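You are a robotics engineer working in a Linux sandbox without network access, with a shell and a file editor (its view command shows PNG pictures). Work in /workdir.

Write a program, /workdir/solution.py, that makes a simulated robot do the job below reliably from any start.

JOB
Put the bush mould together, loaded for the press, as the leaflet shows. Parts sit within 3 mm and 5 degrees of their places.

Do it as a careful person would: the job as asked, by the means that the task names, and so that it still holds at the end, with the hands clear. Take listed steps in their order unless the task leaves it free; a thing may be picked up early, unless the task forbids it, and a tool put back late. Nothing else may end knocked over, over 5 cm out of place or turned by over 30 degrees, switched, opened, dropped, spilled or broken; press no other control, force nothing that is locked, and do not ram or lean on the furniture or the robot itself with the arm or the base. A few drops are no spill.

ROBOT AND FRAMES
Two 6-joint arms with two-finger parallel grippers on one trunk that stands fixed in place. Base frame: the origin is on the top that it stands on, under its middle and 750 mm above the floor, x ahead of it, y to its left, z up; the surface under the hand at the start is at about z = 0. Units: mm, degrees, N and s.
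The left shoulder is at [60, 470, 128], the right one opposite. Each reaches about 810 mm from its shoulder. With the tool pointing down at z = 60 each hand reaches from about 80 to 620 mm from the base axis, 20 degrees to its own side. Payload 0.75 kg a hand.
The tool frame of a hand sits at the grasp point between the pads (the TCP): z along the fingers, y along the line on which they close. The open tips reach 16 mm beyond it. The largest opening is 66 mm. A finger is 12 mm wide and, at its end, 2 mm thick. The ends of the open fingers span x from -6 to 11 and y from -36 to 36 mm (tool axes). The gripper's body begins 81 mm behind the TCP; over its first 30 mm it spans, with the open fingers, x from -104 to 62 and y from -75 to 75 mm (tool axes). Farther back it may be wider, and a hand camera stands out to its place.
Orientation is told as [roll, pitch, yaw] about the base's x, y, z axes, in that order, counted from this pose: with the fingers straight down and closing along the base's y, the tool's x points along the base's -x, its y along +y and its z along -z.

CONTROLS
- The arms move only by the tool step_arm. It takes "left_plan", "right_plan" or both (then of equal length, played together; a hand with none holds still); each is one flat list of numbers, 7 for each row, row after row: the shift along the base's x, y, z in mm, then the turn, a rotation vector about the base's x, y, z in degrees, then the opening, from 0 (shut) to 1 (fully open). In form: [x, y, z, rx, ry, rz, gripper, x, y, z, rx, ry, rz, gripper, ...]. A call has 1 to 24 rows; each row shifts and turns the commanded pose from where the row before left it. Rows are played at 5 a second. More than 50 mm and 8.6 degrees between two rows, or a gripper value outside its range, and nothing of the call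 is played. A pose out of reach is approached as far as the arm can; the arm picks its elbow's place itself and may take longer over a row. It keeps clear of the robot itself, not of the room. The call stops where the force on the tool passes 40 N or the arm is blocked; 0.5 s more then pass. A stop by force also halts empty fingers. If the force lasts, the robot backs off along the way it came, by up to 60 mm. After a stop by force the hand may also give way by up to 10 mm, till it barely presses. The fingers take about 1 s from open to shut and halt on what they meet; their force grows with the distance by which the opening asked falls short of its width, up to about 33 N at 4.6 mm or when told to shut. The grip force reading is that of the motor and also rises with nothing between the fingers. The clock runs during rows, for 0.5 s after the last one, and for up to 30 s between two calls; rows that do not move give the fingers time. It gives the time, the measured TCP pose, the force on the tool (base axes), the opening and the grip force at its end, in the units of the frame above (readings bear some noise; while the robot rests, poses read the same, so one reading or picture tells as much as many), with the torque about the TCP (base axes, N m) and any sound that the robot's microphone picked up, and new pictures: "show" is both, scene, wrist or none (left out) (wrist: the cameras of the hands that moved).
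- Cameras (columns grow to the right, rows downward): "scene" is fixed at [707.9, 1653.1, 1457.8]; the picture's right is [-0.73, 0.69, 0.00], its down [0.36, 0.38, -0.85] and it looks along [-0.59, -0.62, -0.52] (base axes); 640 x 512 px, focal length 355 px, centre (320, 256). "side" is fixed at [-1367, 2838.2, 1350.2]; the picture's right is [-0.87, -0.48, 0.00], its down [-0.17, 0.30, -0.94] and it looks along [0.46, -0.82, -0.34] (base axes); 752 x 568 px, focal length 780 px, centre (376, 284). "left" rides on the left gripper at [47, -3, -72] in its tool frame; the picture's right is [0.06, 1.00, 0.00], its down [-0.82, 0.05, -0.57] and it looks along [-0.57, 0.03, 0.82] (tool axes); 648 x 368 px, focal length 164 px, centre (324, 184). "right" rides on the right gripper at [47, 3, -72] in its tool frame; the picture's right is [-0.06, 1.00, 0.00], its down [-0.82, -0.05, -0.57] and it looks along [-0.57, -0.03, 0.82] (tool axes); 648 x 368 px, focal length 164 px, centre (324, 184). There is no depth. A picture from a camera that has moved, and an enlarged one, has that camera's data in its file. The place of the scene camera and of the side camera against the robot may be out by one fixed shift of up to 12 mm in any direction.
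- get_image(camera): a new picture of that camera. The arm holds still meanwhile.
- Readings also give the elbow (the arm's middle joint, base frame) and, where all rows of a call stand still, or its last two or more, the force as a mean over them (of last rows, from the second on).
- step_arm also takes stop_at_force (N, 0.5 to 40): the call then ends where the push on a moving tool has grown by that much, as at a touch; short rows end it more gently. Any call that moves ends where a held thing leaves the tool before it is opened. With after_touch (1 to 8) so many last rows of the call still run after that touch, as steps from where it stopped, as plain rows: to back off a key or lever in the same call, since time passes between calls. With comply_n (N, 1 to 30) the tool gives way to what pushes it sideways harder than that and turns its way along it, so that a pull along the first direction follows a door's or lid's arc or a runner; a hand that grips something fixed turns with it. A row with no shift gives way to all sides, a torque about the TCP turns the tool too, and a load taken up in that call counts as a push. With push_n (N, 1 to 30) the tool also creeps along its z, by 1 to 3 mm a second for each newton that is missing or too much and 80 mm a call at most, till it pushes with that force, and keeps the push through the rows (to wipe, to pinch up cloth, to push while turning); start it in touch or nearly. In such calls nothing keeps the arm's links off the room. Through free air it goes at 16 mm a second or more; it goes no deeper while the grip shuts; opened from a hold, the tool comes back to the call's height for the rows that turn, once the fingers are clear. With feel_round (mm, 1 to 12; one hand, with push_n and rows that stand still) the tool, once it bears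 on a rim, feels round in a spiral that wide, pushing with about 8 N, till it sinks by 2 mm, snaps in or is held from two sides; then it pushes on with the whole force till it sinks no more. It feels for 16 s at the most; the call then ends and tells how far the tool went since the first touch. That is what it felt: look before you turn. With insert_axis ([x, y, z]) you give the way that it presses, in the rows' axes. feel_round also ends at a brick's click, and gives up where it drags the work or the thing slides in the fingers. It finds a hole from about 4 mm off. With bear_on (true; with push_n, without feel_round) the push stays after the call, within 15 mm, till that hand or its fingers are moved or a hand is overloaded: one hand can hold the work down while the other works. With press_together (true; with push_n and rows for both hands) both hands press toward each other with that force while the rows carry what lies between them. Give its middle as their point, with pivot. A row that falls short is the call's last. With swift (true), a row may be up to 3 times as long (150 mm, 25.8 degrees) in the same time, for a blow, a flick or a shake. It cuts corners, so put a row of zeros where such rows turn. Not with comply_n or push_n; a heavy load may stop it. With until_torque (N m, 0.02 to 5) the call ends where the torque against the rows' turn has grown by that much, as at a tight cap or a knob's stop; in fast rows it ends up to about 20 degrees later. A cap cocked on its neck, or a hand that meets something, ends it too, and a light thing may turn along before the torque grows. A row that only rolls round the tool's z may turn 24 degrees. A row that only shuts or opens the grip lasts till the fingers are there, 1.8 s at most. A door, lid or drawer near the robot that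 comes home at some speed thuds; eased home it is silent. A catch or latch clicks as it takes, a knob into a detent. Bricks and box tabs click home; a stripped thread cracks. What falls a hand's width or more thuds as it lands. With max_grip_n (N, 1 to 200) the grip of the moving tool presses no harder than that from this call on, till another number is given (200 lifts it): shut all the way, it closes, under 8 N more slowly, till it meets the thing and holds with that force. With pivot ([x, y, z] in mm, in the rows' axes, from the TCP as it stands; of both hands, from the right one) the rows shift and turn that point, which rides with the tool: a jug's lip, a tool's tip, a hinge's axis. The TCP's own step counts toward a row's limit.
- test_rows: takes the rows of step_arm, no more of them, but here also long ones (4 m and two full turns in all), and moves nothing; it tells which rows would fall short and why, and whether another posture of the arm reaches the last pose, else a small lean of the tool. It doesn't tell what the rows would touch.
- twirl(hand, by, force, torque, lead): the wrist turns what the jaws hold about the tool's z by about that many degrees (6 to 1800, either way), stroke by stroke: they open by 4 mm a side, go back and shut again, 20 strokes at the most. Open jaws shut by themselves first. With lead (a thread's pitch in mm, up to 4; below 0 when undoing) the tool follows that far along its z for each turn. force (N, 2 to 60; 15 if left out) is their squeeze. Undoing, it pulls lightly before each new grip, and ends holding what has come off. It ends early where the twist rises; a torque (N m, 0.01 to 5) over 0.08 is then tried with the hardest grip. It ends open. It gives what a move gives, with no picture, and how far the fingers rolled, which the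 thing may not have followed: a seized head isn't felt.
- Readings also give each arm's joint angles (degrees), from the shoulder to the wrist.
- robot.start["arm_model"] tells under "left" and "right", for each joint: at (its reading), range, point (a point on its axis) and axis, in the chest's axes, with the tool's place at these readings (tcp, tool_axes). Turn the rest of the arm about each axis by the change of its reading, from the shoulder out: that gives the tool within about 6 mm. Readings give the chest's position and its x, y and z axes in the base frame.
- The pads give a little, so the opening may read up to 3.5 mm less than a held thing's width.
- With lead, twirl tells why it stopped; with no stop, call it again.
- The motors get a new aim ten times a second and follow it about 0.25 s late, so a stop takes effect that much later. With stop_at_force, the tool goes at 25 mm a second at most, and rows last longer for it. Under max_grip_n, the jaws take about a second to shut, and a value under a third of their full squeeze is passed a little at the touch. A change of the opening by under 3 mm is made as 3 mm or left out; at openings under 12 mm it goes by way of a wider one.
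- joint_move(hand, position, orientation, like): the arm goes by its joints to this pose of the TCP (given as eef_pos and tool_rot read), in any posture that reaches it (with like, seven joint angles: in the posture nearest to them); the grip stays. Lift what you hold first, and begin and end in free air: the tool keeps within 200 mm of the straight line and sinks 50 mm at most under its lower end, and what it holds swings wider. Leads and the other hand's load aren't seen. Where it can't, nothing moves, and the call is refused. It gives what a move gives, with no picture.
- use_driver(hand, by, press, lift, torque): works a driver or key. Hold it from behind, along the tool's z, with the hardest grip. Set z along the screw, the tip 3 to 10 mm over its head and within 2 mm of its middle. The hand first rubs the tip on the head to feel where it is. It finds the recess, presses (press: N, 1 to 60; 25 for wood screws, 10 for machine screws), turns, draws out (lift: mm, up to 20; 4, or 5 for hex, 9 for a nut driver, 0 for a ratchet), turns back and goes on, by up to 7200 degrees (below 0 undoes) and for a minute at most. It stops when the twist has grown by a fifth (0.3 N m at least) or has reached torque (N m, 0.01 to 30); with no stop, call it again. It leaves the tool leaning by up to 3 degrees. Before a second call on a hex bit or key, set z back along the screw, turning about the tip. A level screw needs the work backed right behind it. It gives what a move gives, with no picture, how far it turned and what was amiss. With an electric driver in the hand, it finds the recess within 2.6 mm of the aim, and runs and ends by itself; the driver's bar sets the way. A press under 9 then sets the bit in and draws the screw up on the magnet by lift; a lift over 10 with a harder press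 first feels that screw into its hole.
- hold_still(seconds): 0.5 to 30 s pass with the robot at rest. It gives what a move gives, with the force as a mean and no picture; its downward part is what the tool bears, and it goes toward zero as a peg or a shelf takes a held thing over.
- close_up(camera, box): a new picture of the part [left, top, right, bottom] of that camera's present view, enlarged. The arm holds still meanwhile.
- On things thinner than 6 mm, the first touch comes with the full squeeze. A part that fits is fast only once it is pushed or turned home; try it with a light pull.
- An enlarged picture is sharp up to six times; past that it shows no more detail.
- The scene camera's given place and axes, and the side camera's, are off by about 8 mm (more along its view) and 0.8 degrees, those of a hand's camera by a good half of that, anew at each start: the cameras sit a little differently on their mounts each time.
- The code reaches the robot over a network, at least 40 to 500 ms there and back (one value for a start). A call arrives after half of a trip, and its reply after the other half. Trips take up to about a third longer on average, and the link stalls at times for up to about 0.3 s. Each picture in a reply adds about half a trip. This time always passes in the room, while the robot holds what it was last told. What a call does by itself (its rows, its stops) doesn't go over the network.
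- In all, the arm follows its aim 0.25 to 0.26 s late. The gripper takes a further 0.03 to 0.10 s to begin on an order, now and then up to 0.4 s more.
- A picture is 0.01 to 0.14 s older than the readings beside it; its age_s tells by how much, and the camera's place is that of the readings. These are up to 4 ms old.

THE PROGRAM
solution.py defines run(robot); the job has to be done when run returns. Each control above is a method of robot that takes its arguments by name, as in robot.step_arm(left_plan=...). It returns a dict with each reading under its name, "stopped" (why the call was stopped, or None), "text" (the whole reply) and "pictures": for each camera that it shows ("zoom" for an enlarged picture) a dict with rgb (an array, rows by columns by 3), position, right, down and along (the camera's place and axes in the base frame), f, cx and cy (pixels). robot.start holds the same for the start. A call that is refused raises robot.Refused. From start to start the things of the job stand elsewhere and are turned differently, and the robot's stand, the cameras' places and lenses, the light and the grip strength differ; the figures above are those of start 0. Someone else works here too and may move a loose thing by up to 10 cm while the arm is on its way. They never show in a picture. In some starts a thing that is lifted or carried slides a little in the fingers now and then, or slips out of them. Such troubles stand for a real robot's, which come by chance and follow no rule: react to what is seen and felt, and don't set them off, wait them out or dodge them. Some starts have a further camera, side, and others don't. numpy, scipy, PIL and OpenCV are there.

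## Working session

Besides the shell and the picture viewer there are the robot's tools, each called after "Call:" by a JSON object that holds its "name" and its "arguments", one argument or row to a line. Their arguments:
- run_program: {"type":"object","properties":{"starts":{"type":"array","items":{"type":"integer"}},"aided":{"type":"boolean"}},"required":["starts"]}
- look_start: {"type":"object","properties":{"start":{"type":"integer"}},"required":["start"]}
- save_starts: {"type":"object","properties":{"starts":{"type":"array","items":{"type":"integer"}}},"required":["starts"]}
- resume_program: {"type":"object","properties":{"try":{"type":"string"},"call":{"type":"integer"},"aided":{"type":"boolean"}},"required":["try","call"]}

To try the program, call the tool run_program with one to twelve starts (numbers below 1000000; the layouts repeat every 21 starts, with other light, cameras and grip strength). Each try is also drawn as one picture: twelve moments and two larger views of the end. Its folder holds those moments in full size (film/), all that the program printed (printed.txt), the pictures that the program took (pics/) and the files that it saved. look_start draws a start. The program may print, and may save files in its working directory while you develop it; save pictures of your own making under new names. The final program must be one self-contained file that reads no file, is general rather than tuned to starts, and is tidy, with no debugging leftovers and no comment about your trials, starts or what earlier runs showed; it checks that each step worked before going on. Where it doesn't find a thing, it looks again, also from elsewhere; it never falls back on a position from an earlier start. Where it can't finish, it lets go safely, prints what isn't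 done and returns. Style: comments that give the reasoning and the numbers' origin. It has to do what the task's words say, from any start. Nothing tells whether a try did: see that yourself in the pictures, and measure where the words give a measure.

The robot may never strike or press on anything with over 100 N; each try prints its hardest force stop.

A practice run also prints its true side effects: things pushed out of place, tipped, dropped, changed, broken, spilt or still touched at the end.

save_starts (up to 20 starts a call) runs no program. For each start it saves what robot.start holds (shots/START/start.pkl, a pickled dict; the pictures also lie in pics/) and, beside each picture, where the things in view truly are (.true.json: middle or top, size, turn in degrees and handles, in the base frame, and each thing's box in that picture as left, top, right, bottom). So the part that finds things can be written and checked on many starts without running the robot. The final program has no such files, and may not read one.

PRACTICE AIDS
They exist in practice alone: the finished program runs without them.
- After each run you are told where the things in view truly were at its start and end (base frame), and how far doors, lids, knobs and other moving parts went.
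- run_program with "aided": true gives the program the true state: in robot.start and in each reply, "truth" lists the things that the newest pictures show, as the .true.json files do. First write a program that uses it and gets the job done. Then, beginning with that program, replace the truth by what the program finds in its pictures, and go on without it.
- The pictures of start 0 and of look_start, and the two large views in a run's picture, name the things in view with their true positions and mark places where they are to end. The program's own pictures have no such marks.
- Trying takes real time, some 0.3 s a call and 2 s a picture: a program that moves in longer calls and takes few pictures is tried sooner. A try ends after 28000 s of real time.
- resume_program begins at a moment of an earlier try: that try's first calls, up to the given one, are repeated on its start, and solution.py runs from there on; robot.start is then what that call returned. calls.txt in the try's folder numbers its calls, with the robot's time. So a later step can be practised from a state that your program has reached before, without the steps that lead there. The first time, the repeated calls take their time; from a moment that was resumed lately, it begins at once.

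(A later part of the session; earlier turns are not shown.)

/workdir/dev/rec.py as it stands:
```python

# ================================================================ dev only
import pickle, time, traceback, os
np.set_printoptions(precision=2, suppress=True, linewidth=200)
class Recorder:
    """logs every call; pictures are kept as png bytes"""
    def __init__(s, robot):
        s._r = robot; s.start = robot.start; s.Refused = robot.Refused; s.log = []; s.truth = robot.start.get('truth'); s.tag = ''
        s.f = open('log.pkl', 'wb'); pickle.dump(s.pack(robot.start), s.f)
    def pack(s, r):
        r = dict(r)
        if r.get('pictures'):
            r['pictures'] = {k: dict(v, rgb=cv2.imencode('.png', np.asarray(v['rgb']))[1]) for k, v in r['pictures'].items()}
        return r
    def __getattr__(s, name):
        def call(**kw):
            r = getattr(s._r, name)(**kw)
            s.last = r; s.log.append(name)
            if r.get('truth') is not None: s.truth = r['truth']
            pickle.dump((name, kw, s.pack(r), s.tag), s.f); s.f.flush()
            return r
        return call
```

View /workdir/runs/027_start46/film.png

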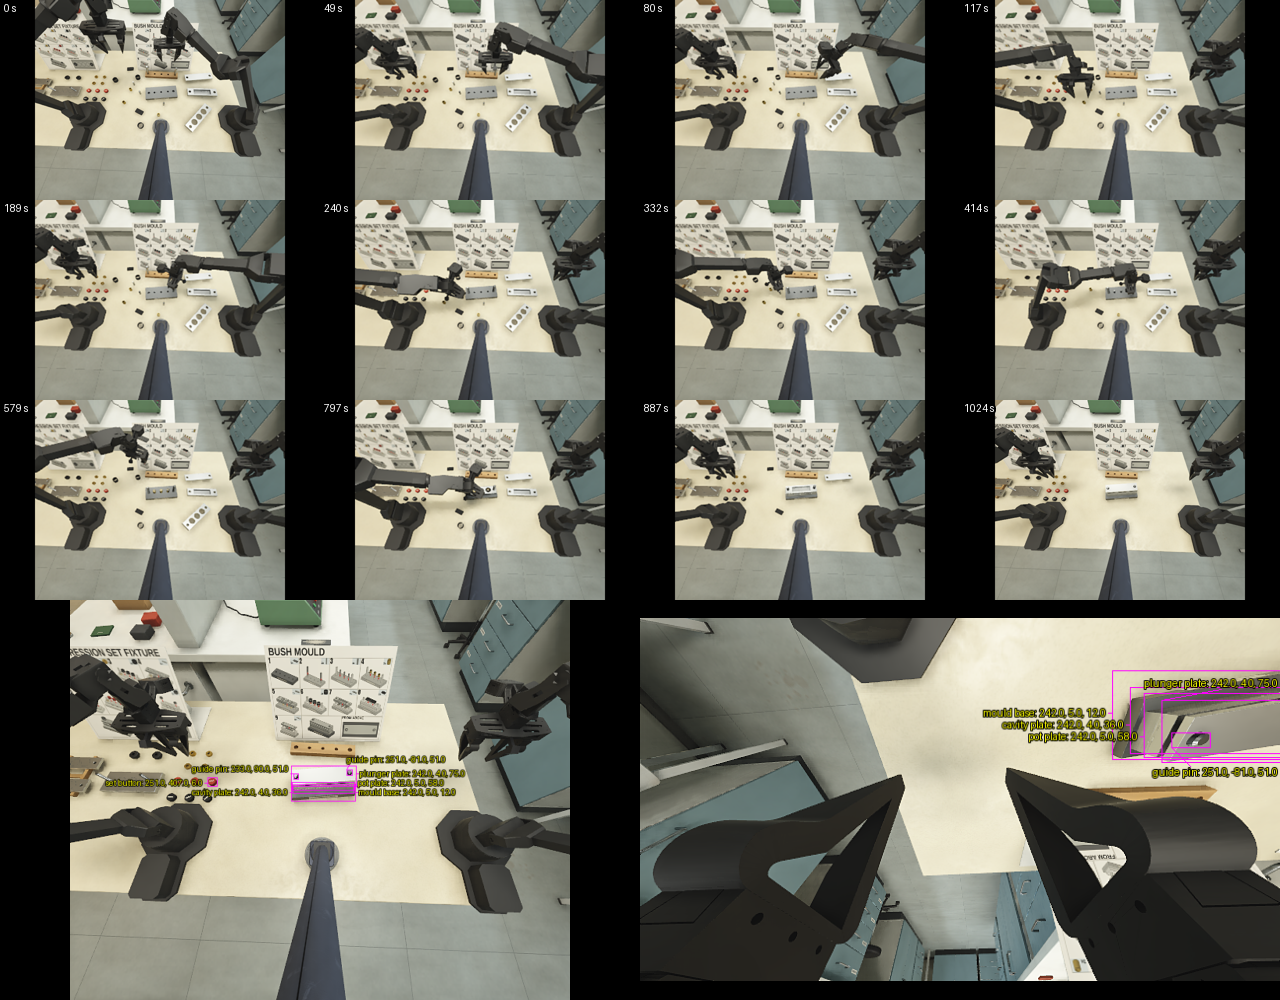

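```bash
cd /workdir; cat build.sh; wc -l src/*.py; ls runs | tail -20
```

```text
#!/bin/bash
# build.sh            -> final solution ; build.sh TAIL -> dev build
cd /workdir
if [ -z "$1" ]; then cat src/[0-9]*.py > solution.py; else cat src/[0-9]*.py dev/rec.py dev/trace.py dev/tail_$1.py > solution.py; fi
python3 -m py_compile solution.py && rm -rf __pycache__ && wc -l solution.py
   10 src/00_head.py
  307 src/10_geom.py
   82 src/15_parts.py
  204 src/20_vision.py
  319 src/30_arm.py
   84 src/35_room.py
  241 src/40_bench.py
  538 src/50_job.py
   14 src/90_run.py
 1799 total
025_start26
025_start27
025_start28
025_start29
025_start30
025_start31
025_start32
026_start31
027_start33
027_start34
027_start35
027_start36
027_start37
027_start38
027_start39
027_start40
027_start46
027_start49
027_start52
027_start61
```

```bash
cd /workdir; cat src/00_head.py src/10_geom.py src/15_parts.py
```

```text
"""Put the bush mould together as its leaflet shows."""
import itertools

import cv2
import numpy as np
from scipy.fft import fft2, ifft2
from scipy.optimize import least_squares, lsq_linear
from scipy.spatial import ConvexHull
from scipy.spatial.transform import Rotation

# ---------------------------------------------------------------- poses (4 x 4, mm, radians)

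DEG = np.pi / 180
UP = np.array([0.0, 0.0, 1.0])
FINGERS_DOWN = np.diag([-1.0, 1.0, -1.0])


class Trouble(Exception):
    """A step didn't work; the message says what was seen or felt."""


class Surprise(Trouble):
    """Things don't stand as they were last seen, so the bench has to be looked over again."""


def turn(vector):
    return cv2.Rodrigues(np.array(vector, float))[0]


def pose(R=np.eye(3), p=(0, 0, 0)):
    T = np.eye(4)
    T[:3, :3], T[:3, 3] = R, p
    return T


def flat(x, y, z=0.0, yaw=0.0):
    return pose(turn(yaw * UP), (x, y, z))


def inverse(T):
    return pose(T[:3, :3].T, -T[:3, :3].T @ T[:3, 3])


def apply(T, points):
    return np.asarray(points, float) @ T[:3, :3].T + T[:3, 3]


def nudge(T, x):
    """T turned about its own origin by x[:3] and shifted by x[3:], both in the outer axes."""
    return pose(turn(x[:3]) @ T[:3, :3], T[:3, 3] + x[3:])


def shifted(T, shift):
    return pose(T[:3, :3], T[:3, 3] + shift)


def gap(A, B):
    """The nudge that takes B to A."""
    R = Rotation.from_matrix(A[:3, :3] @ B[:3, :3].T)
    return np.r_[R.as_rotvec(), A[:3, 3] - B[:3, 3]]


def norm(v):
    return float(np.linalg.norm(v))


def unit(v):
    return v / np.maximum(np.linalg.norm(v, axis=-1, keepdims=True), 1e-9)


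def yaw_of(T):
    return np.arctan2(T[1, 0], T[0, 0])


def tilt_of(T):
    """Angle between a body's z and the vertical, whichever end is up."""
    return np.arccos(min(1.0, abs(T[2, 2])))


def wrap(angle, period=2 * np.pi):
    return (angle + period / 2) % period - period / 2


def facing(T, like):
    """The pose of a thing that is the same turned by 180 degrees, turned to be nearest to `like`."""
    return T if T[:3, 0] @ like[:3, 0] > 0 else T @ flat(0, 0, 0, np.pi)


def attitude(yaw, lean):
    """Tool axes: the camera looks towards `yaw`, and the fingers lean that way by `lean`."""
    return turn(yaw * UP) @ turn([0, -lean, 0]) @ FINGERS_DOWN


# ---------------------------------------------------------------- shapes

class Solid:
    """A convex body as half spaces: for lines of sight and for clearances."""

    def __init__(self, corners):
        self.corners = np.array(corners, float)
        hull = ConvexHull(self.corners)
        planes = np.unique(hull.equations.round(4), axis=0)
        self.normals, self.offsets = planes[:, :3], planes[:, 3]
        # Points every 7 mm along the hull's edges: nothing here is thin enough to slip between.
        pairs = {pair for face in hull.simplices for pair in itertools.combinations(sorted(face), 2)}
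        self.points = np.unique(np.vstack([np.linspace(a, b, int(norm(b - a) / 7) + 2)
                                           for a, b in self.corners[list(pairs)]]).round(1), axis=0)
        self.middle = (self.corners.min(0) + self.corners.max(0)) / 2
        self.radius = np.linalg.norm(self.corners - self.middle, axis=1).max()

    def distance(self, points):
        """Never more than the true distance; negative inside."""
        return (points @ self.normals.T + self.offsets).max(-1)

    def hides(self, eye, points):
        start = self.normals @ eye + self.offsets - 0.3
        slope = (points - eye) @ self.normals.T
        with np.errstate(divide="ignore", invalid="ignore"):
            t = -start / slope
        enter = np.where(slope < 0, t, 0).max(-1)
        leave = np.where(slope >= 0, t, 1).min(-1)
        # A ray counts as free over its last 2 mm, where things rest on each other.
        return enter < np.minimum(leave, 1 - 2 / np.linalg.norm(points - eye, axis=-1))


def cuboid(xs, ys, zs):
    return Solid(list(itertools.product(xs, ys, zs)))


def post(*sections):
    """The hull of level circles, each given as (x, z, radius)."""
    return Solid([(x + r * np.cos(a), r * np.sin(a), z) for x, z, r in sections for a in np.arange(12) * 30 * DEG])


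def solids_of(bodies):
    return [(solid, body.T) for body in bodies for solid in body.shape.solids]


def in_sight(eye, points, solids):
    seen = np.ones(len(points), bool)
    if not (len(points) and solids):
        return seen
    # Only solids whose bounding ball meets a ray need the full test.
    towards = np.array([T[:3, :3] @ solid.middle + T[:3, 3] for solid, T in solids]) - eye
    passing = (towards ** 2).sum(1) - np.maximum((unit(points - eye) @ towards.T).max(0), 0) ** 2
    for (solid, T), square in zip(solids, passing):
        if square < solid.radius ** 2:
            back = inverse(T)
            seen[seen] = ~solid.hides(apply(back, eye), apply(back, points[seen]))
    return seen


class Shape:
    """What a thing shows as edges in a picture, sampled about every `pitch` mm.

    A sample is a point, the edge's direction there and the outward normals of the two faces
    that meet; it is in view when either face is. Rounded edges move with the eye.
    """

    def __init__(self, pitch):
        self.pitch = pitch
        self.sharp, self.rounded = np.zeros((0, 4, 3)), np.zeros((0, 5, 3))
        self.solids = []

    def _along(self, a, b, *more):
        a, b = np.array(a, float), np.array(b, float)
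        count = max(3, int(norm(b - a) / self.pitch))
        points = a + (np.arange(count)[:, None] + 0.5) / count * (b - a)
        return np.stack(np.broadcast_arrays(points, unit(b - a), *map(np.array, more)), 1)

    def line(self, a, b, face, other):
        self.sharp = np.vstack([self.sharp, self._along(a, b, face, other)])

    def fillet(self, a, b, radius, face=(0, 0, 0), other=(0, 0, 0)):
        """A rounded edge round the axis a-b; without faces, both sides of a barrel."""
        for side in (radius, -radius):
            self.rounded = np.vstack([self.rounded, self._along(a, b, face, other, (side, 0, 0))])

    def ring(self, centre, radius, slope=0.0, other=0.0):
        """A level circle between faces whose normals lie `slope` and `other` out from +z."""
        count = int(np.clip(2 * np.pi * radius / self.pitch, 16, 60))
        a = np.arange(count) * 2 * np.pi / count
        out = np.c_[np.cos(a), np.sin(a), 0 * a]
        faces = [np.sin(s) * out + np.cos(s) * UP for s in (slope, other)]
        self.sharp = np.vstack([self.sharp, np.stack(
            [np.array(centre) + radius * out, np.cross(UP, out), *faces], 1)])

    def box(self, length, width, low, high, foot=True):
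        corners = np.array([(1, 1, 0), (1, -1, 0), (-1, -1, 0), (-1, 1, 0)]) * [length / 2, width / 2, 0]
        faces = np.array([(1, 0, 0), (0, -1, 0), (-1, 0, 0), (0, 1, 0)], float)
        for i in range(4):
            a, b = corners[i], corners[(i + 1) % 4]
            self.line(a + high * UP, b + high * UP, UP, faces[i])
            self.line(a + low * UP, a + high * UP, faces[i], faces[i - 1])
            if foot:
                self.line(a + low * UP, b + low * UP, -UP, faces[i])
        self.solids.append(cuboid((-length / 2, length / 2), (-width / 2, width / 2), (low, high)))

    def edges(self, eye):
        """Points and directions of the edges that face `eye` (in the thing's own frame)."""
        s, r = self.sharp, self.rounded
        sight = unit(eye - s[:, 0])
        facing = np.maximum((sight * s[:, 2]).sum(1), (sight * s[:, 3]).sum(1)) > 0.05
        out = unit(np.cross(r[:, 1], eye - r[:, 0])) * np.sign(r[:, 4, :1])
        radius = np.abs(r[:, 4, :1])
        # Seen from a finite distance the outline lies a little towards the eye.
        across = np.cross(np.cross(r[:, 1], eye - r[:, 0]), r[:, 1])
        out = unit(out + radius * across / ((across ** 2).sum(1, keepdims=True) + 1e-9))
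        outline = np.minimum((out * r[:, 2]).sum(1), (out * r[:, 3]).sum(1)) >= 0
        points = np.vstack([s[facing, 0], (r[:, 0] + radius * out)[outline]])
        along = np.vstack([s[facing, 1], r[outline, 1]])
        # An edge within 11 degrees of the line of sight shrinks to a few pixels and tells nothing.
        broadside = np.abs((unit(eye - points) * along).sum(1)) < 0.98
        return points[broadside], along[broadside]

    def corners(self):
        return np.vstack([solid.corners for solid in self.solids] or [self.sharp[:, 0]])


class Assembly(Shape):
    """Bodies that move as one and hide each other's edges."""

    def __init__(self, members):
        super().__init__(0)
        self.members = members

    def corners(self):
        return np.vstack([apply(body.T, body.shape.corners()) for body in self.members])

    def edges(self, eye):
        found = []
        for body in self.members:
            points, along = body.shape.edges(apply(inverse(body.T), eye))
            points, along = apply(body.T, points), along @ body.T[:3, :3].T
            seen = in_sight(eye, points, solids_of(other for other in self.members if other is not body))
            found.append((points[seen], along[seen]))
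        return (np.vstack(column) for column in zip(*found))


class Turned(Shape):
    """A pin or sleeve along z about its middle, the same at both ends."""

    def __init__(self, diameter, length, chamfer, bore=0.0):
        super().__init__(max(1.0, length / 40))
        r, h, self.bore = diameter / 2, length / 2, bore
        for end, slopes in ((1, (0, 45 * DEG, 90 * DEG)), (-1, (180 * DEG, 135 * DEG, 90 * DEG))):
            self.ring((0, 0, end * h), r - chamfer, slopes[0], slopes[1])
            self.ring((0, 0, end * (h - chamfer)), r, slopes[1], slopes[2])
            if bore:
                self.ring((0, 0, end * h), bore / 2 + chamfer, slopes[0], slopes[0])
                self.ring((0, 0, end * (h - chamfer)), bore / 2, slopes[0], slopes[0])
        self.fillet((0, 0, chamfer - h), (0, 0, h - chamfer), r)
        self.solids.append(post((0, -h, r), (0, h, r)))

    def edges(self, eye):
        """The bore's far end shows through its near one: on a black part, the clearest edge."""
        points, along = super().edges(eye)
        far = self.sharp[(np.abs(np.linalg.norm(self.sharp[:, 0, :2], axis=1) - self.bore / 2) < 0.01)
                         & (self.sharp[:, 0, 2] * eye[2] < 0)]
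        rays = eye - far[:, 0]
        near = far[:, 0] - 2 * far[:, 0, 2:] * rays / rays[:, 2:]
        far = far[np.linalg.norm(near[:, :2], axis=1) < self.bore / 2 - 0.3]
        return np.vstack([points, far[:, 0]]), np.vstack([along, far[:, 1]])


def plate_shape(length, width, low, high, holes):
    shape = Shape(3.0)
    shape.box(length, width, low, high)
    shape.pitch = 1.8
    for x, diameter in holes:
        shape.ring((x, 0, high), diameter / 2)
    return shape


def slab_shape(size, radius):
    """A block with rounded edges, about its middle."""
    shape, half = Shape(1.5), np.array(size) / 2
    for i, j, k in ((0, 1, 2), (1, 2, 0), (2, 0, 1)):
        for a, b in itertools.product((-1, 1), repeat=2):
            along, face, other = np.eye(3)[i], a * np.eye(3)[j], b * np.eye(3)[k]
            middle, reach = (face + other) * (half - radius), along * (half - radius)
            shape.fillet(middle - reach, middle + reach, radius, face, other)
    shape.solids.append(cuboid(*zip(-half, half)))
    return shape


# ---------------------------------------------------------------- the gripper, in the tool frame

MAX_OPENING = 66.0
TIP = np.array([2.9, 0.0, 14.9])    # middle between the fingertips, triangulated from pictures
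# A finger's sections as (z, half width, inner y, outer y), y counted from its tip's inner face;
# measured in side views taken by the other hand.
FINGER_SECTIONS = np.array([(16, 6, 0, 2.5), (-4, 12, 1, 11), (-24, 20, 2.5, 21),
                            (-44, 29, 3.5, 25), (-58, 29, 4, 25), (-75, 21, 4, 25)])
FINGER = Solid([(TIP[0] + side * half, y, z) for z, half, inner, outer in FINGER_SECTIONS
                for side in (-1, 1) for y in (inner, outer)])
# Behind the fingers: their rail, the camera, the housing opposite it and the wrist.
HAND = [cuboid((-35, 25), (-75, 75), (-105, -72)), cuboid((25, 62), (-15, 15), (-110, -65)),
        cuboid((-104, -35), (-25, 25), (-135, -81)), cuboid((-45, 45), (-50, 50), (-240, -105))]


def finger_frames(opening):
    """Where FINGER sits in the tool frame, and its mirror image."""
    return [pose(np.diag([1.0, side, 1.0]), (0, side * opening / 2, 0)) for side in (1, -1)]


def fingertips_shape(opening):
    """The outline of both fingertips as the hand's own camera sees it."""
    shape = Shape(1.0)
    outline = np.array([(-10.66, 2.31, -10), (-2.12, 0, 14.9), (7.92, 0, 14.9),
                        (7.92, 1.52, 14.9), (12.83, 12.71, -10)])
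    for frame in finger_frames(opening):
        points = apply(frame, outline)
        for i in (0, 1, 3):
            shape.line(points[i], points[i + 1], -UP, -UP)
    return shape

# ---------------------------------------------------------------- the kit
# Sizes are those of the kit's parts, measured in enlarged pictures to about 0.2 mm.

class Kind:
    """A sort of thing. Its frame is at its middle, z up as it sits in the mould.

    `bite` is how far down from its top the fingertips take it; `weight` is in N; `gripped` is
    the shape of a soft thing between the fingers.
    """

    def __init__(self, name, shape, bite=0.0, weight=0.0, colour=None, is_round=False, gripped=None):
        self.name, self.shape, self.bite, self.weight = name, shape, bite, weight
        self.colour, self.is_round, self.gripped = colour, is_round, gripped or shape
        self.length, self.width, self.height = np.ptp(shape.corners(), axis=0)
        self.rest = flat(0, 0, -shape.corners()[:, 2].min())


class Body:
    def __init__(self, kind, T):
        self.kind, self.shape, self.T = kind, kind.shape, T


GUIDE_X, CORE_X, CHARGE_X = (86, -86), (47, 0, -47), (28.5, -28.5)
HOLE_DEPTH, POT_DEPTH, POT = 16.5, 16.0, (119.5, 37.2)


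def holes(xs, diameter):
    return [(x, diameter) for x in xs]


def pot_plate_shape():
    shape, (x, y) = plate_shape(204, 56, -10, 10, holes(GUIDE_X, 17.4)), np.array(POT) / 2
    rim = np.array([(x, y, 10), (x, -y, 10), (-x, -y, 10), (-x, y, 10)])
    for i in range(4):
        shape.line(rim[i - 1], rim[i], UP, UP)
    shape.solids = [cuboid((-102, 102), (-28, 28), (-10, 10 - POT_DEPTH))]
    for side in (1, -1):
        shape.solids += [cuboid((side * x, side * 102), (-28, 28), (-10, 10)),
                         cuboid((-x, x), (side * y, side * 28), (-10, 10))]
    return shape


def plunger_plate_shape():
    shape = plate_shape(204, 56, 1, 11, holes(GUIDE_X, 17.4))
    shape.solids.append(cuboid((-59, 59), (-18, 18), (-11, 1)))
    return shape


def leaflet_shape():
    """An A3 sheet with a printed frame, leaning back on a prop; x points away from the reader."""
    shape, rise, front = Shape(4.0), unit(np.array([135.0, 0, 265])), (-0.89, 0, 0.45)
    for margin in (0, 8.5):
        ends = [margin * rise + (0, side * (210 - margin), 0) for side in (1, -1)]
        shape.line(*ends, front, front)
        for end in ends:
            shape.line(end, end + 250 * rise, front, front)
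    shape.solids.append(Solid([(x, y, z) for x, z in ((-3, 0), (132, 265), (193, 0)) for y in (-213, 213)]))
    return shape


def solid_shape(*solids):
    shape = Shape(0)
    shape.solids = list(solids)
    return shape


BASE = Kind("mould base", plate_shape(220, 90, -12, 12, holes(GUIDE_X, 16.9) + holes(CORE_X, 12.9)))
GUIDE_PIN = Kind("guide pin", Turned(16, 87, 2.5), 20, 1.3, is_round=True)
CORE_PIN = Kind("core pin", Turned(12, 40.5, 1.5), 16, is_round=True)
TUBE = Kind("inner tube", Turned(19, 24, 0.65, 12.6), 14, colour="brass", is_round=True)
SHELL = Kind("outer shell", Turned(36, 24, 0.85, 30.3), 9, colour="black", is_round=True)
CAVITY_PLATE = Kind("cavity plate", plate_shape(204, 56, -12, 12, holes(GUIDE_X, 17.4) + holes(CORE_X, 37.4)), 18, 4.9)
POT_PLATE = Kind("pot plate", pot_plate_shape(), 16, 4.4)
PLUNGER_PLATE = Kind("plunger plate", plunger_plate_shape(), 14, 4.4)
CHARGE = Kind("rubber charge", slab_shape((52, 29, 12), 2), 6.5, colour="black", gripped=slab_shape((52, 28.35, 12), 2))
LEAFLET = Kind("leaflet", leaflet_shape())
BLOCK = Kind("pin block", plate_shape(250, 48, -10, 10, []))
BLOCK_PLACES = [flat(x, 0, -4 + GUIDE_PIN.height / 2) for x in (104, -104)]
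MAST = Kind("mast", solid_shape(post((0, 0, 49), (0, 52, 49)), post((0, 50, 43), (0, 118, 34)),
                                post((0, 100, 24), (-150, 620, 24))))
# With the margin that the robot's own guard keeps round it, as test_rows tells it.
ARM_FOOT = Kind("arm's foot", solid_shape(post((0, 0, 112), (0, 110, 112), (0, 145, 100), (0, 185, 76), (0, 205, 40))))
```

```bash
cd /workdir; cat src/20_vision.py; cat src/35_room.py
```

```text
# ---------------------------------------------------------------- pictures

WIDTH, HEIGHT, FOCAL = 648, 368, 163.5      # a hand camera's whole picture
FAINT = 2.5     # grey levels a pixel: an edge this steep counts half (grain is about 0.7)


class View:
    """One picture with the arm's state. Its camera pose follows the arm's calibration."""

    def __init__(self, arm, picture):
        self.arm, self.q, self.opening = arm, arm.q.copy(), arm.opening
        self.f, self.centre = picture["f"], np.array([picture["cx"], picture["cy"]]) - 0.5
        self.rgb = np.asarray(picture["rgb"])
        self.smooth = cv2.GaussianBlur(self.rgb.astype(np.float32), (0, 0), 0.7)
        self.update()
        # Which pixels show no finger, with room for the camera's place being a little off.
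        self.free = np.ones((HEIGHT, WIDTH), np.uint8)
        for frame in finger_frames(self.opening):
            outline = self.project(apply(self.tool @ frame, FINGER.points[FINGER.points[:, 2] > -50]))
            cv2.fillConvexPoly(self.free, cv2.convexHull(outline.astype(np.int32)), 0)
        self.free = cv2.erode(self.free, np.ones((int(self.f / 50) + 3,) * 2))
        self.table = np.percentile(self.smooth[::8, ::8].reshape(-1, 3), 75, axis=0) + 1

    def update(self):
        self.tool = self.arm.tool(self.q)
        self.camera = self.tool @ self.arm.mount

    def pixels(self, local):
        return local[..., :2] / np.maximum(local[..., 2:], 1.0) * self.f + self.centre

    def project(self, points):
        return self.pixels(apply(inverse(self.camera), points))

    def scale(self, points):
        """Pixels to a millimetre at these points."""
        return self.f / np.maximum((points - self.camera[:3, 3]) @ self.camera[:3, 2], 20)

    def ground(self, uv, height):
        """Where the rays through these pixels meet a level plane (3 m off, near the horizon)."""
        rays = unit(np.c_[(uv - self.centre) / self.f, np.ones(len(uv))]) @ self.camera[:3, :3].T
        return self.camera[:2, 3] + rays[:, :2] * (height - self.camera[2, 3]) / np.minimum(rays[:, 2:], -0.08)

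    def covers(self, points):
        local = apply(inverse(self.camera), points)
        uv = self.pixels(local)
        return local[:, 2].max() > 20 and (uv.max(0) > 0).all() and (uv.min(0) < (WIDTH, HEIGHT)).all()

    def sees(self, points, others=()):
        """Which points lie in the picture and behind neither a finger nor one of `others`."""
        uv = self.project(points)
        free = ((uv > 2) & (uv < (WIDTH - 3, HEIGHT - 3))).all(-1)
        fingers = [(FINGER, self.tool @ frame) for frame in finger_frames(self.opening)]
        free[free] = in_sight(self.camera[:3, 3], points[free], fingers + solids_of(others))
        return free

    def samples(self, shape, T, others):
        """The edge points of a shape at T that show here, and their normals in the picture."""
        points, along = shape.edges(apply(inverse(T), self.camera[:3, 3]))
        points, along = apply(T, points), along @ T[:3, :3].T
        if others is not None:
            seen = self.sees(points, others)
            points, along = points[seen], along[seen]
        uv = self.project(points)
        normals = unit(self.project(points + 0.1 * along) - uv)[:, ::-1] * (1, -1)
        return points, uv, normals

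    def tints(self, shape, T, others):
        """Colours within a shape's outline, as shares of the table's (most of any picture)."""
        solid = shape.solids[0]
        points = apply(T, solid.middle + 0.9 * (solid.points - solid.middle))
        points = points[self.sees(points, others)]
        return lookup(self.smooth, self.project(points)[None])[0] / self.table if len(points) else np.zeros((0, 3))

    def edge_peaks(self, uv, normals, reach):
        """Along each normal: the sub-pixel offsets of the edges and how much each counts."""
        steps = np.arange(-reach - 2, reach + 3)[None, :, None]
        profile = sum(lookup(self.smooth, (uv + k * normals[:, ::-1] * (1, -1))[:, None]
                             + steps * normals[:, None]) for k in (-1.5, 0, 1.5)) / 3
        slope = np.sqrt(((profile[:, 2:] - profile[:, :-2]) ** 2).mean(2)) / 2
        a, b, c = slope[:, :-2], slope[:, 1:-1], slope[:, 2:]
        peak = (b >= a) & (b > c)
        offsets = np.arange(-reach, reach + 1) + peak * 0.5 * (a - c) / np.minimum(a - 2 * b + c, -1e-6)
        # Sharpening puts weaker echoes beside an edge; they count by their share of it.
        echo = b / np.maximum(cv2.dilate(slope, np.ones((1, 7)))[:, 1:-1], 1e-3)
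        return offsets, peak * echo * b ** 2 / (b ** 2 + FAINT ** 2)


def lookup(image, uv):
    uv = uv.astype(np.float32)
    return cv2.remap(image, uv[..., 0], uv[..., 1], cv2.INTER_LINEAR, borderMode=cv2.BORDER_REPLICATE)


class Match:
    """A shape's pose in pictures: `score` is the share of its `count` edge points found."""

    def __init__(self, T, score=0.0, count=0, information=None):
        self.T, self.score, self.count, self.information = T, score, count, information

    def merit(self):
        return self.score * self.count / (self.count + 20)


def fit(shape, T, views, spread, reach=2.0, slop=0.25, others=(), prior=None):
    """Pull a shape from T onto the edges in `views`.

    Each sample is drawn to the edges within `reach` mm, then to ever nearer ones, down to
    `slop` mm or a pixel. `spread` is how far the pose may be from `prior` (T if none is given),
    as a nudge.
    """
    prior = T if prior is None else prior
    stiffness = np.diag(1 / np.square(spread)) if np.ndim(spread) == 1 else np.linalg.inv(spread)
    views = [view for view in views if view.covers(apply(T, shape.corners()))]
    if not views:
        return Match(T)
    scale = np.median([view.scale(T[:3, 3]) for view in views])
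    first, last = max(1.0, reach * scale), max(1.0, slop * scale)
    for width in np.r_[np.geomspace(max(first, last), last, int(np.log(first / last + 1) / 0.45) + 2), last]:
        rows = []
        for view in views:
            points, uv, normals = view.samples(shape, T, others)
            if len(points):
                local = apply(inverse(view.camera), points)
                pull = np.c_[normals, -(normals * local[:, :2]).sum(1) / local[:, 2]]
                pull = view.f / local[:, 2:] * pull @ view.camera[:3, :3].T
                rows.append((np.c_[np.cross(points - T[:3, 3], pull), pull],
                             *view.edge_peaks(uv, normals, int(2.5 * width) + 1)))
        if not rows:
            return Match(T)
        J, offsets, strength = (np.vstack(column) for column in zip(*rows))
        x, back = np.zeros(6), gap(prior, T)
        for _ in range(3):
            w = strength * np.exp(-0.5 * ((offsets - (J @ x)[:, None]) / width) ** 2)
            total = w.sum(1)
            # Neighbouring samples share their errors, so four count as one reading.
            weighted = J.T * (total / (total + 0.2)) / (4 * width ** 2)
            information = weighted @ J
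            x = np.linalg.solve(information + stiffness,
                                weighted @ ((w * offsets).sum(1) / (total + 1e-9)) + stiffness @ back)
        T = nudge(T, x)
    return Match(T, float(w.max(1).mean()), len(J), information)


def best(matches):
    """The best of some matches; one that rests on few edge points counts for less."""
    return max(matches, key=Match.merit, default=Match(np.eye(4)))


def edge_map(views, height, low, size, step):
    """The views' edges laid on a level plane, where only those at its height coincide.

    Each is a complex number with twice the gradient's angle, so dark on light is the same as
    light on dark, and a length that saturates at 1, so faint edges count as much as strong ones.
    """
    total, weight = np.zeros(size[::-1], np.complex64), np.full(size[::-1], 1e-3, np.float32)
    for view in views:
        outline = (view.ground(np.array([(0, 0), (WIDTH, 0), (0, HEIGHT), (WIDTH, HEIGHT)]), height) - low) / step
        (x0, y0), (x1, y1) = (np.clip(v, 0, size).astype(int) for v in (outline.min(0), outline.max(0)))
        if min(x1 - x0, y1 - y0) < 5:
            continue
        x, y = np.meshgrid(low[0] + step * np.arange(x0, x1), low[1] + step * np.arange(y0, y1))
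        grid = np.dstack([x, y, np.full_like(x, height)])
        uv, scale = view.project(grid), view.scale(grid)
        blur = 0.7 * step * np.median(scale)
        image = lookup(cv2.GaussianBlur(view.smooth, (0, 0), blur) if blur > 0.8 else view.smooth, uv)
        gx, gy = (cv2.Sobel(image, cv2.CV_32F, i, 1 - i, scale=1 / 8) for i in (1, 0))
        # Near and steep views tell more than far and slanting ones.
        share = cv2.remap(view.free, *np.moveaxis(uv.astype(np.float32), 2, 0), cv2.INTER_NEAREST)
        share = share * (scale * np.abs(unit(grid - view.camera[:3, 3])[..., 2]) ** 2) ** 2
        field = (gx * gx - gy * gy + 2j * gx * gy).mean(2) / ((gx * gx + gy * gy).mean(2) + FAINT ** 2)
        total[y0:y1, x0:x1] += share * field
        weight[y0:y1, x0:x1] += share
    return total / weight


def candidates(shape, rest, yaws, views, low, high, count):
    """Likely poses of a shape that lies as `rest`, between the corners `low` and `high`: where
    its outline from above best covers the views' edges. `yaws` is the angle it may be turned by."""
    points, along = shape.edges(apply(inverse(rest), (0, 0, 1e4)))
    points, along = apply(rest, points), along @ rest[:3, :3].T
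    level = np.abs(along[:, 2]) < 0.1
    top = level & (np.abs(points[:, 2] - np.percentile(points[level, 2], 70, method="nearest")) < 3)
    points, along = points[top], along[top]
    place, normal = points[:, 0] + 1j * points[:, 1], along[:, 1] - 1j * along[:, 0]
    radius = np.abs(place).max()
    step = max(0.8, radius / 45)
    low = np.array(low, float) - radius
    size = np.array([cv2.getOptimalDFTSize(int(v)) for v in (np.array(high) + radius - low) / step])
    spectrum = fft2(edge_map(views, points[:, 2].mean(), low, size, step))
    scores, turns = np.zeros(size[::-1], np.float32), np.zeros(size[::-1])
    # From one turn to the next the outline's far end moves by two cells.
    for yaw in np.arange(0, yaws + 1e-6, 2 * step / radius):
        cells = place * np.exp(1j * yaw) / step
        template = np.zeros(size[::-1], np.complex64)
        np.add.at(template, (np.rint(cells.imag).astype(int), np.rint(cells.real).astype(int)),
                  (normal * np.exp(1j * yaw)) ** 2 / len(place))
        score = ifft2(spectrum * fft2(template).conj()).real
        turns[score > scores] = yaw
        scores = np.maximum(scores, score)
    rim = int(radius / step)
    peaks = scores >= np.maximum(cv2.dilate(scores, np.ones((9, 9))), 0.12)
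    rows, columns = np.array(np.nonzero(peaks[rim:-rim, rim:-rim])) + rim
    return [flat(*(low + step * np.array([columns[i], rows[i]])), 0, turns[rows[i], columns[i]]) @ rest
            for i in np.argsort(-scores[rows, columns])[:count]]


# ---------------------------------------------------------------- clearances and ways

FAR = 25.0          # clearances aren't told beyond this
ROOMY = 14.0        # clearance for brisk moves, in which the tool strays by up to about 8 mm


def finger_solids(tool, opening):
    return [(FINGER, tool @ frame) for frame in finger_frames(opening)]


def hand_solids(tool, opening, held=None):
    load = solids_of([Body(held.kind, tool @ held.T)]) if held else []
    return finger_solids(tool, opening) + [(solid, tool) for solid in HAND] + load


def lowest(solids):
    return min(apply(T, solid.corners)[:, 2].min() for solid, T in solids)


def highest(solids):
    return max(apply(T, solid.corners)[:, 2].max() for solid, T in solids)


def overlaps(body, others):
    points = np.vstack([apply(T, s.middle + 0.7 * (s.points - s.middle)) for s, T in solids_of([body])])
    return any(solid.distance(apply(inverse(T), points)).min() < 0 for solid, T in solids_of(others))


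class Obstacles:
    """Solids that stand still."""

    def __init__(self, solids):
        self.solids = [(s, inverse(T), apply(T, s.points)) for s, T in solids]
        self.middles = np.array([apply(T, s.middle) for s, T in solids]).reshape(-1, 3)
        self.radii = np.array([s.radius for s, _ in solids])

    def clearance(self, moving):
        """Two convex bodies meet with an edge of one of them."""
        least = FAR
        for solid, T in moving:
            points, middle = apply(T, solid.points), apply(T, solid.middle)
            for i in np.nonzero(np.linalg.norm(self.middles - middle, axis=1) - self.radii - solid.radius < least)[0]:
                other, back, edges = self.solids[i]
                if other.distance(apply(back, middle)) - solid.radius < least:
                    near = edges[np.linalg.norm(edges - middle, axis=1) < solid.radius + least]
                    least = min(least, other.distance(apply(back, points)).min(),
                                solid.distance(apply(inverse(T), near)).min(initial=FAR))
        return least


def climb(arm, q, room):
    """Joint readings straight up from q until `room(q)` is ample, or the reach ends."""
    path = [q]
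    while room(path[-1]) < ROOMY + 2 and len(path) < 18:
        q = arm.solve(shifted(arm.tool(path[0]), 8 * len(path) * UP), path[-1])
        if q is None:
            break
        path.append(q)
    return path


def way(arm, start, goal, room):
    """Corners of a joint move that keeps `room(q)` mm clear: direct, else higher or nearer.

    Lifting at the shoulder and bending the elbow never leave the reach; the wrist makes up
    for both, so the tool keeps its lean.
    """
    def bent(q, lift, bend):
        change = np.array([0, -lift - 0.6 * bend, bend, 0, lift - 0.4 * bend, 0]) * DEG
        return np.clip(q + change, *arm.limits)

    needed, ways = min(ROOMY, room(start) - 1.5, room(goal) - 1.5), []
    for lift, bend in itertools.product((0, 5, 10, 16, 24), (0, 25, 50, -25)):
        corners = [bent(start, lift, 0), bent(0.8 * start + 0.2 * goal, lift, bend),
                   bent(0.2 * start + 0.8 * goal, lift, bend), bent(goal, lift, 0), goal]
        ways.append((min(room(q) for q in arm.timed(corners, 14, start)), corners))
        if ways[-1][0] >= needed:
            break
    clear, corners = max(ways, key=lambda w: w[0])
    if clear < min(needed, 6):
        raise Trouble("the %s arm finds no free way" % arm.name)
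    return corners
```

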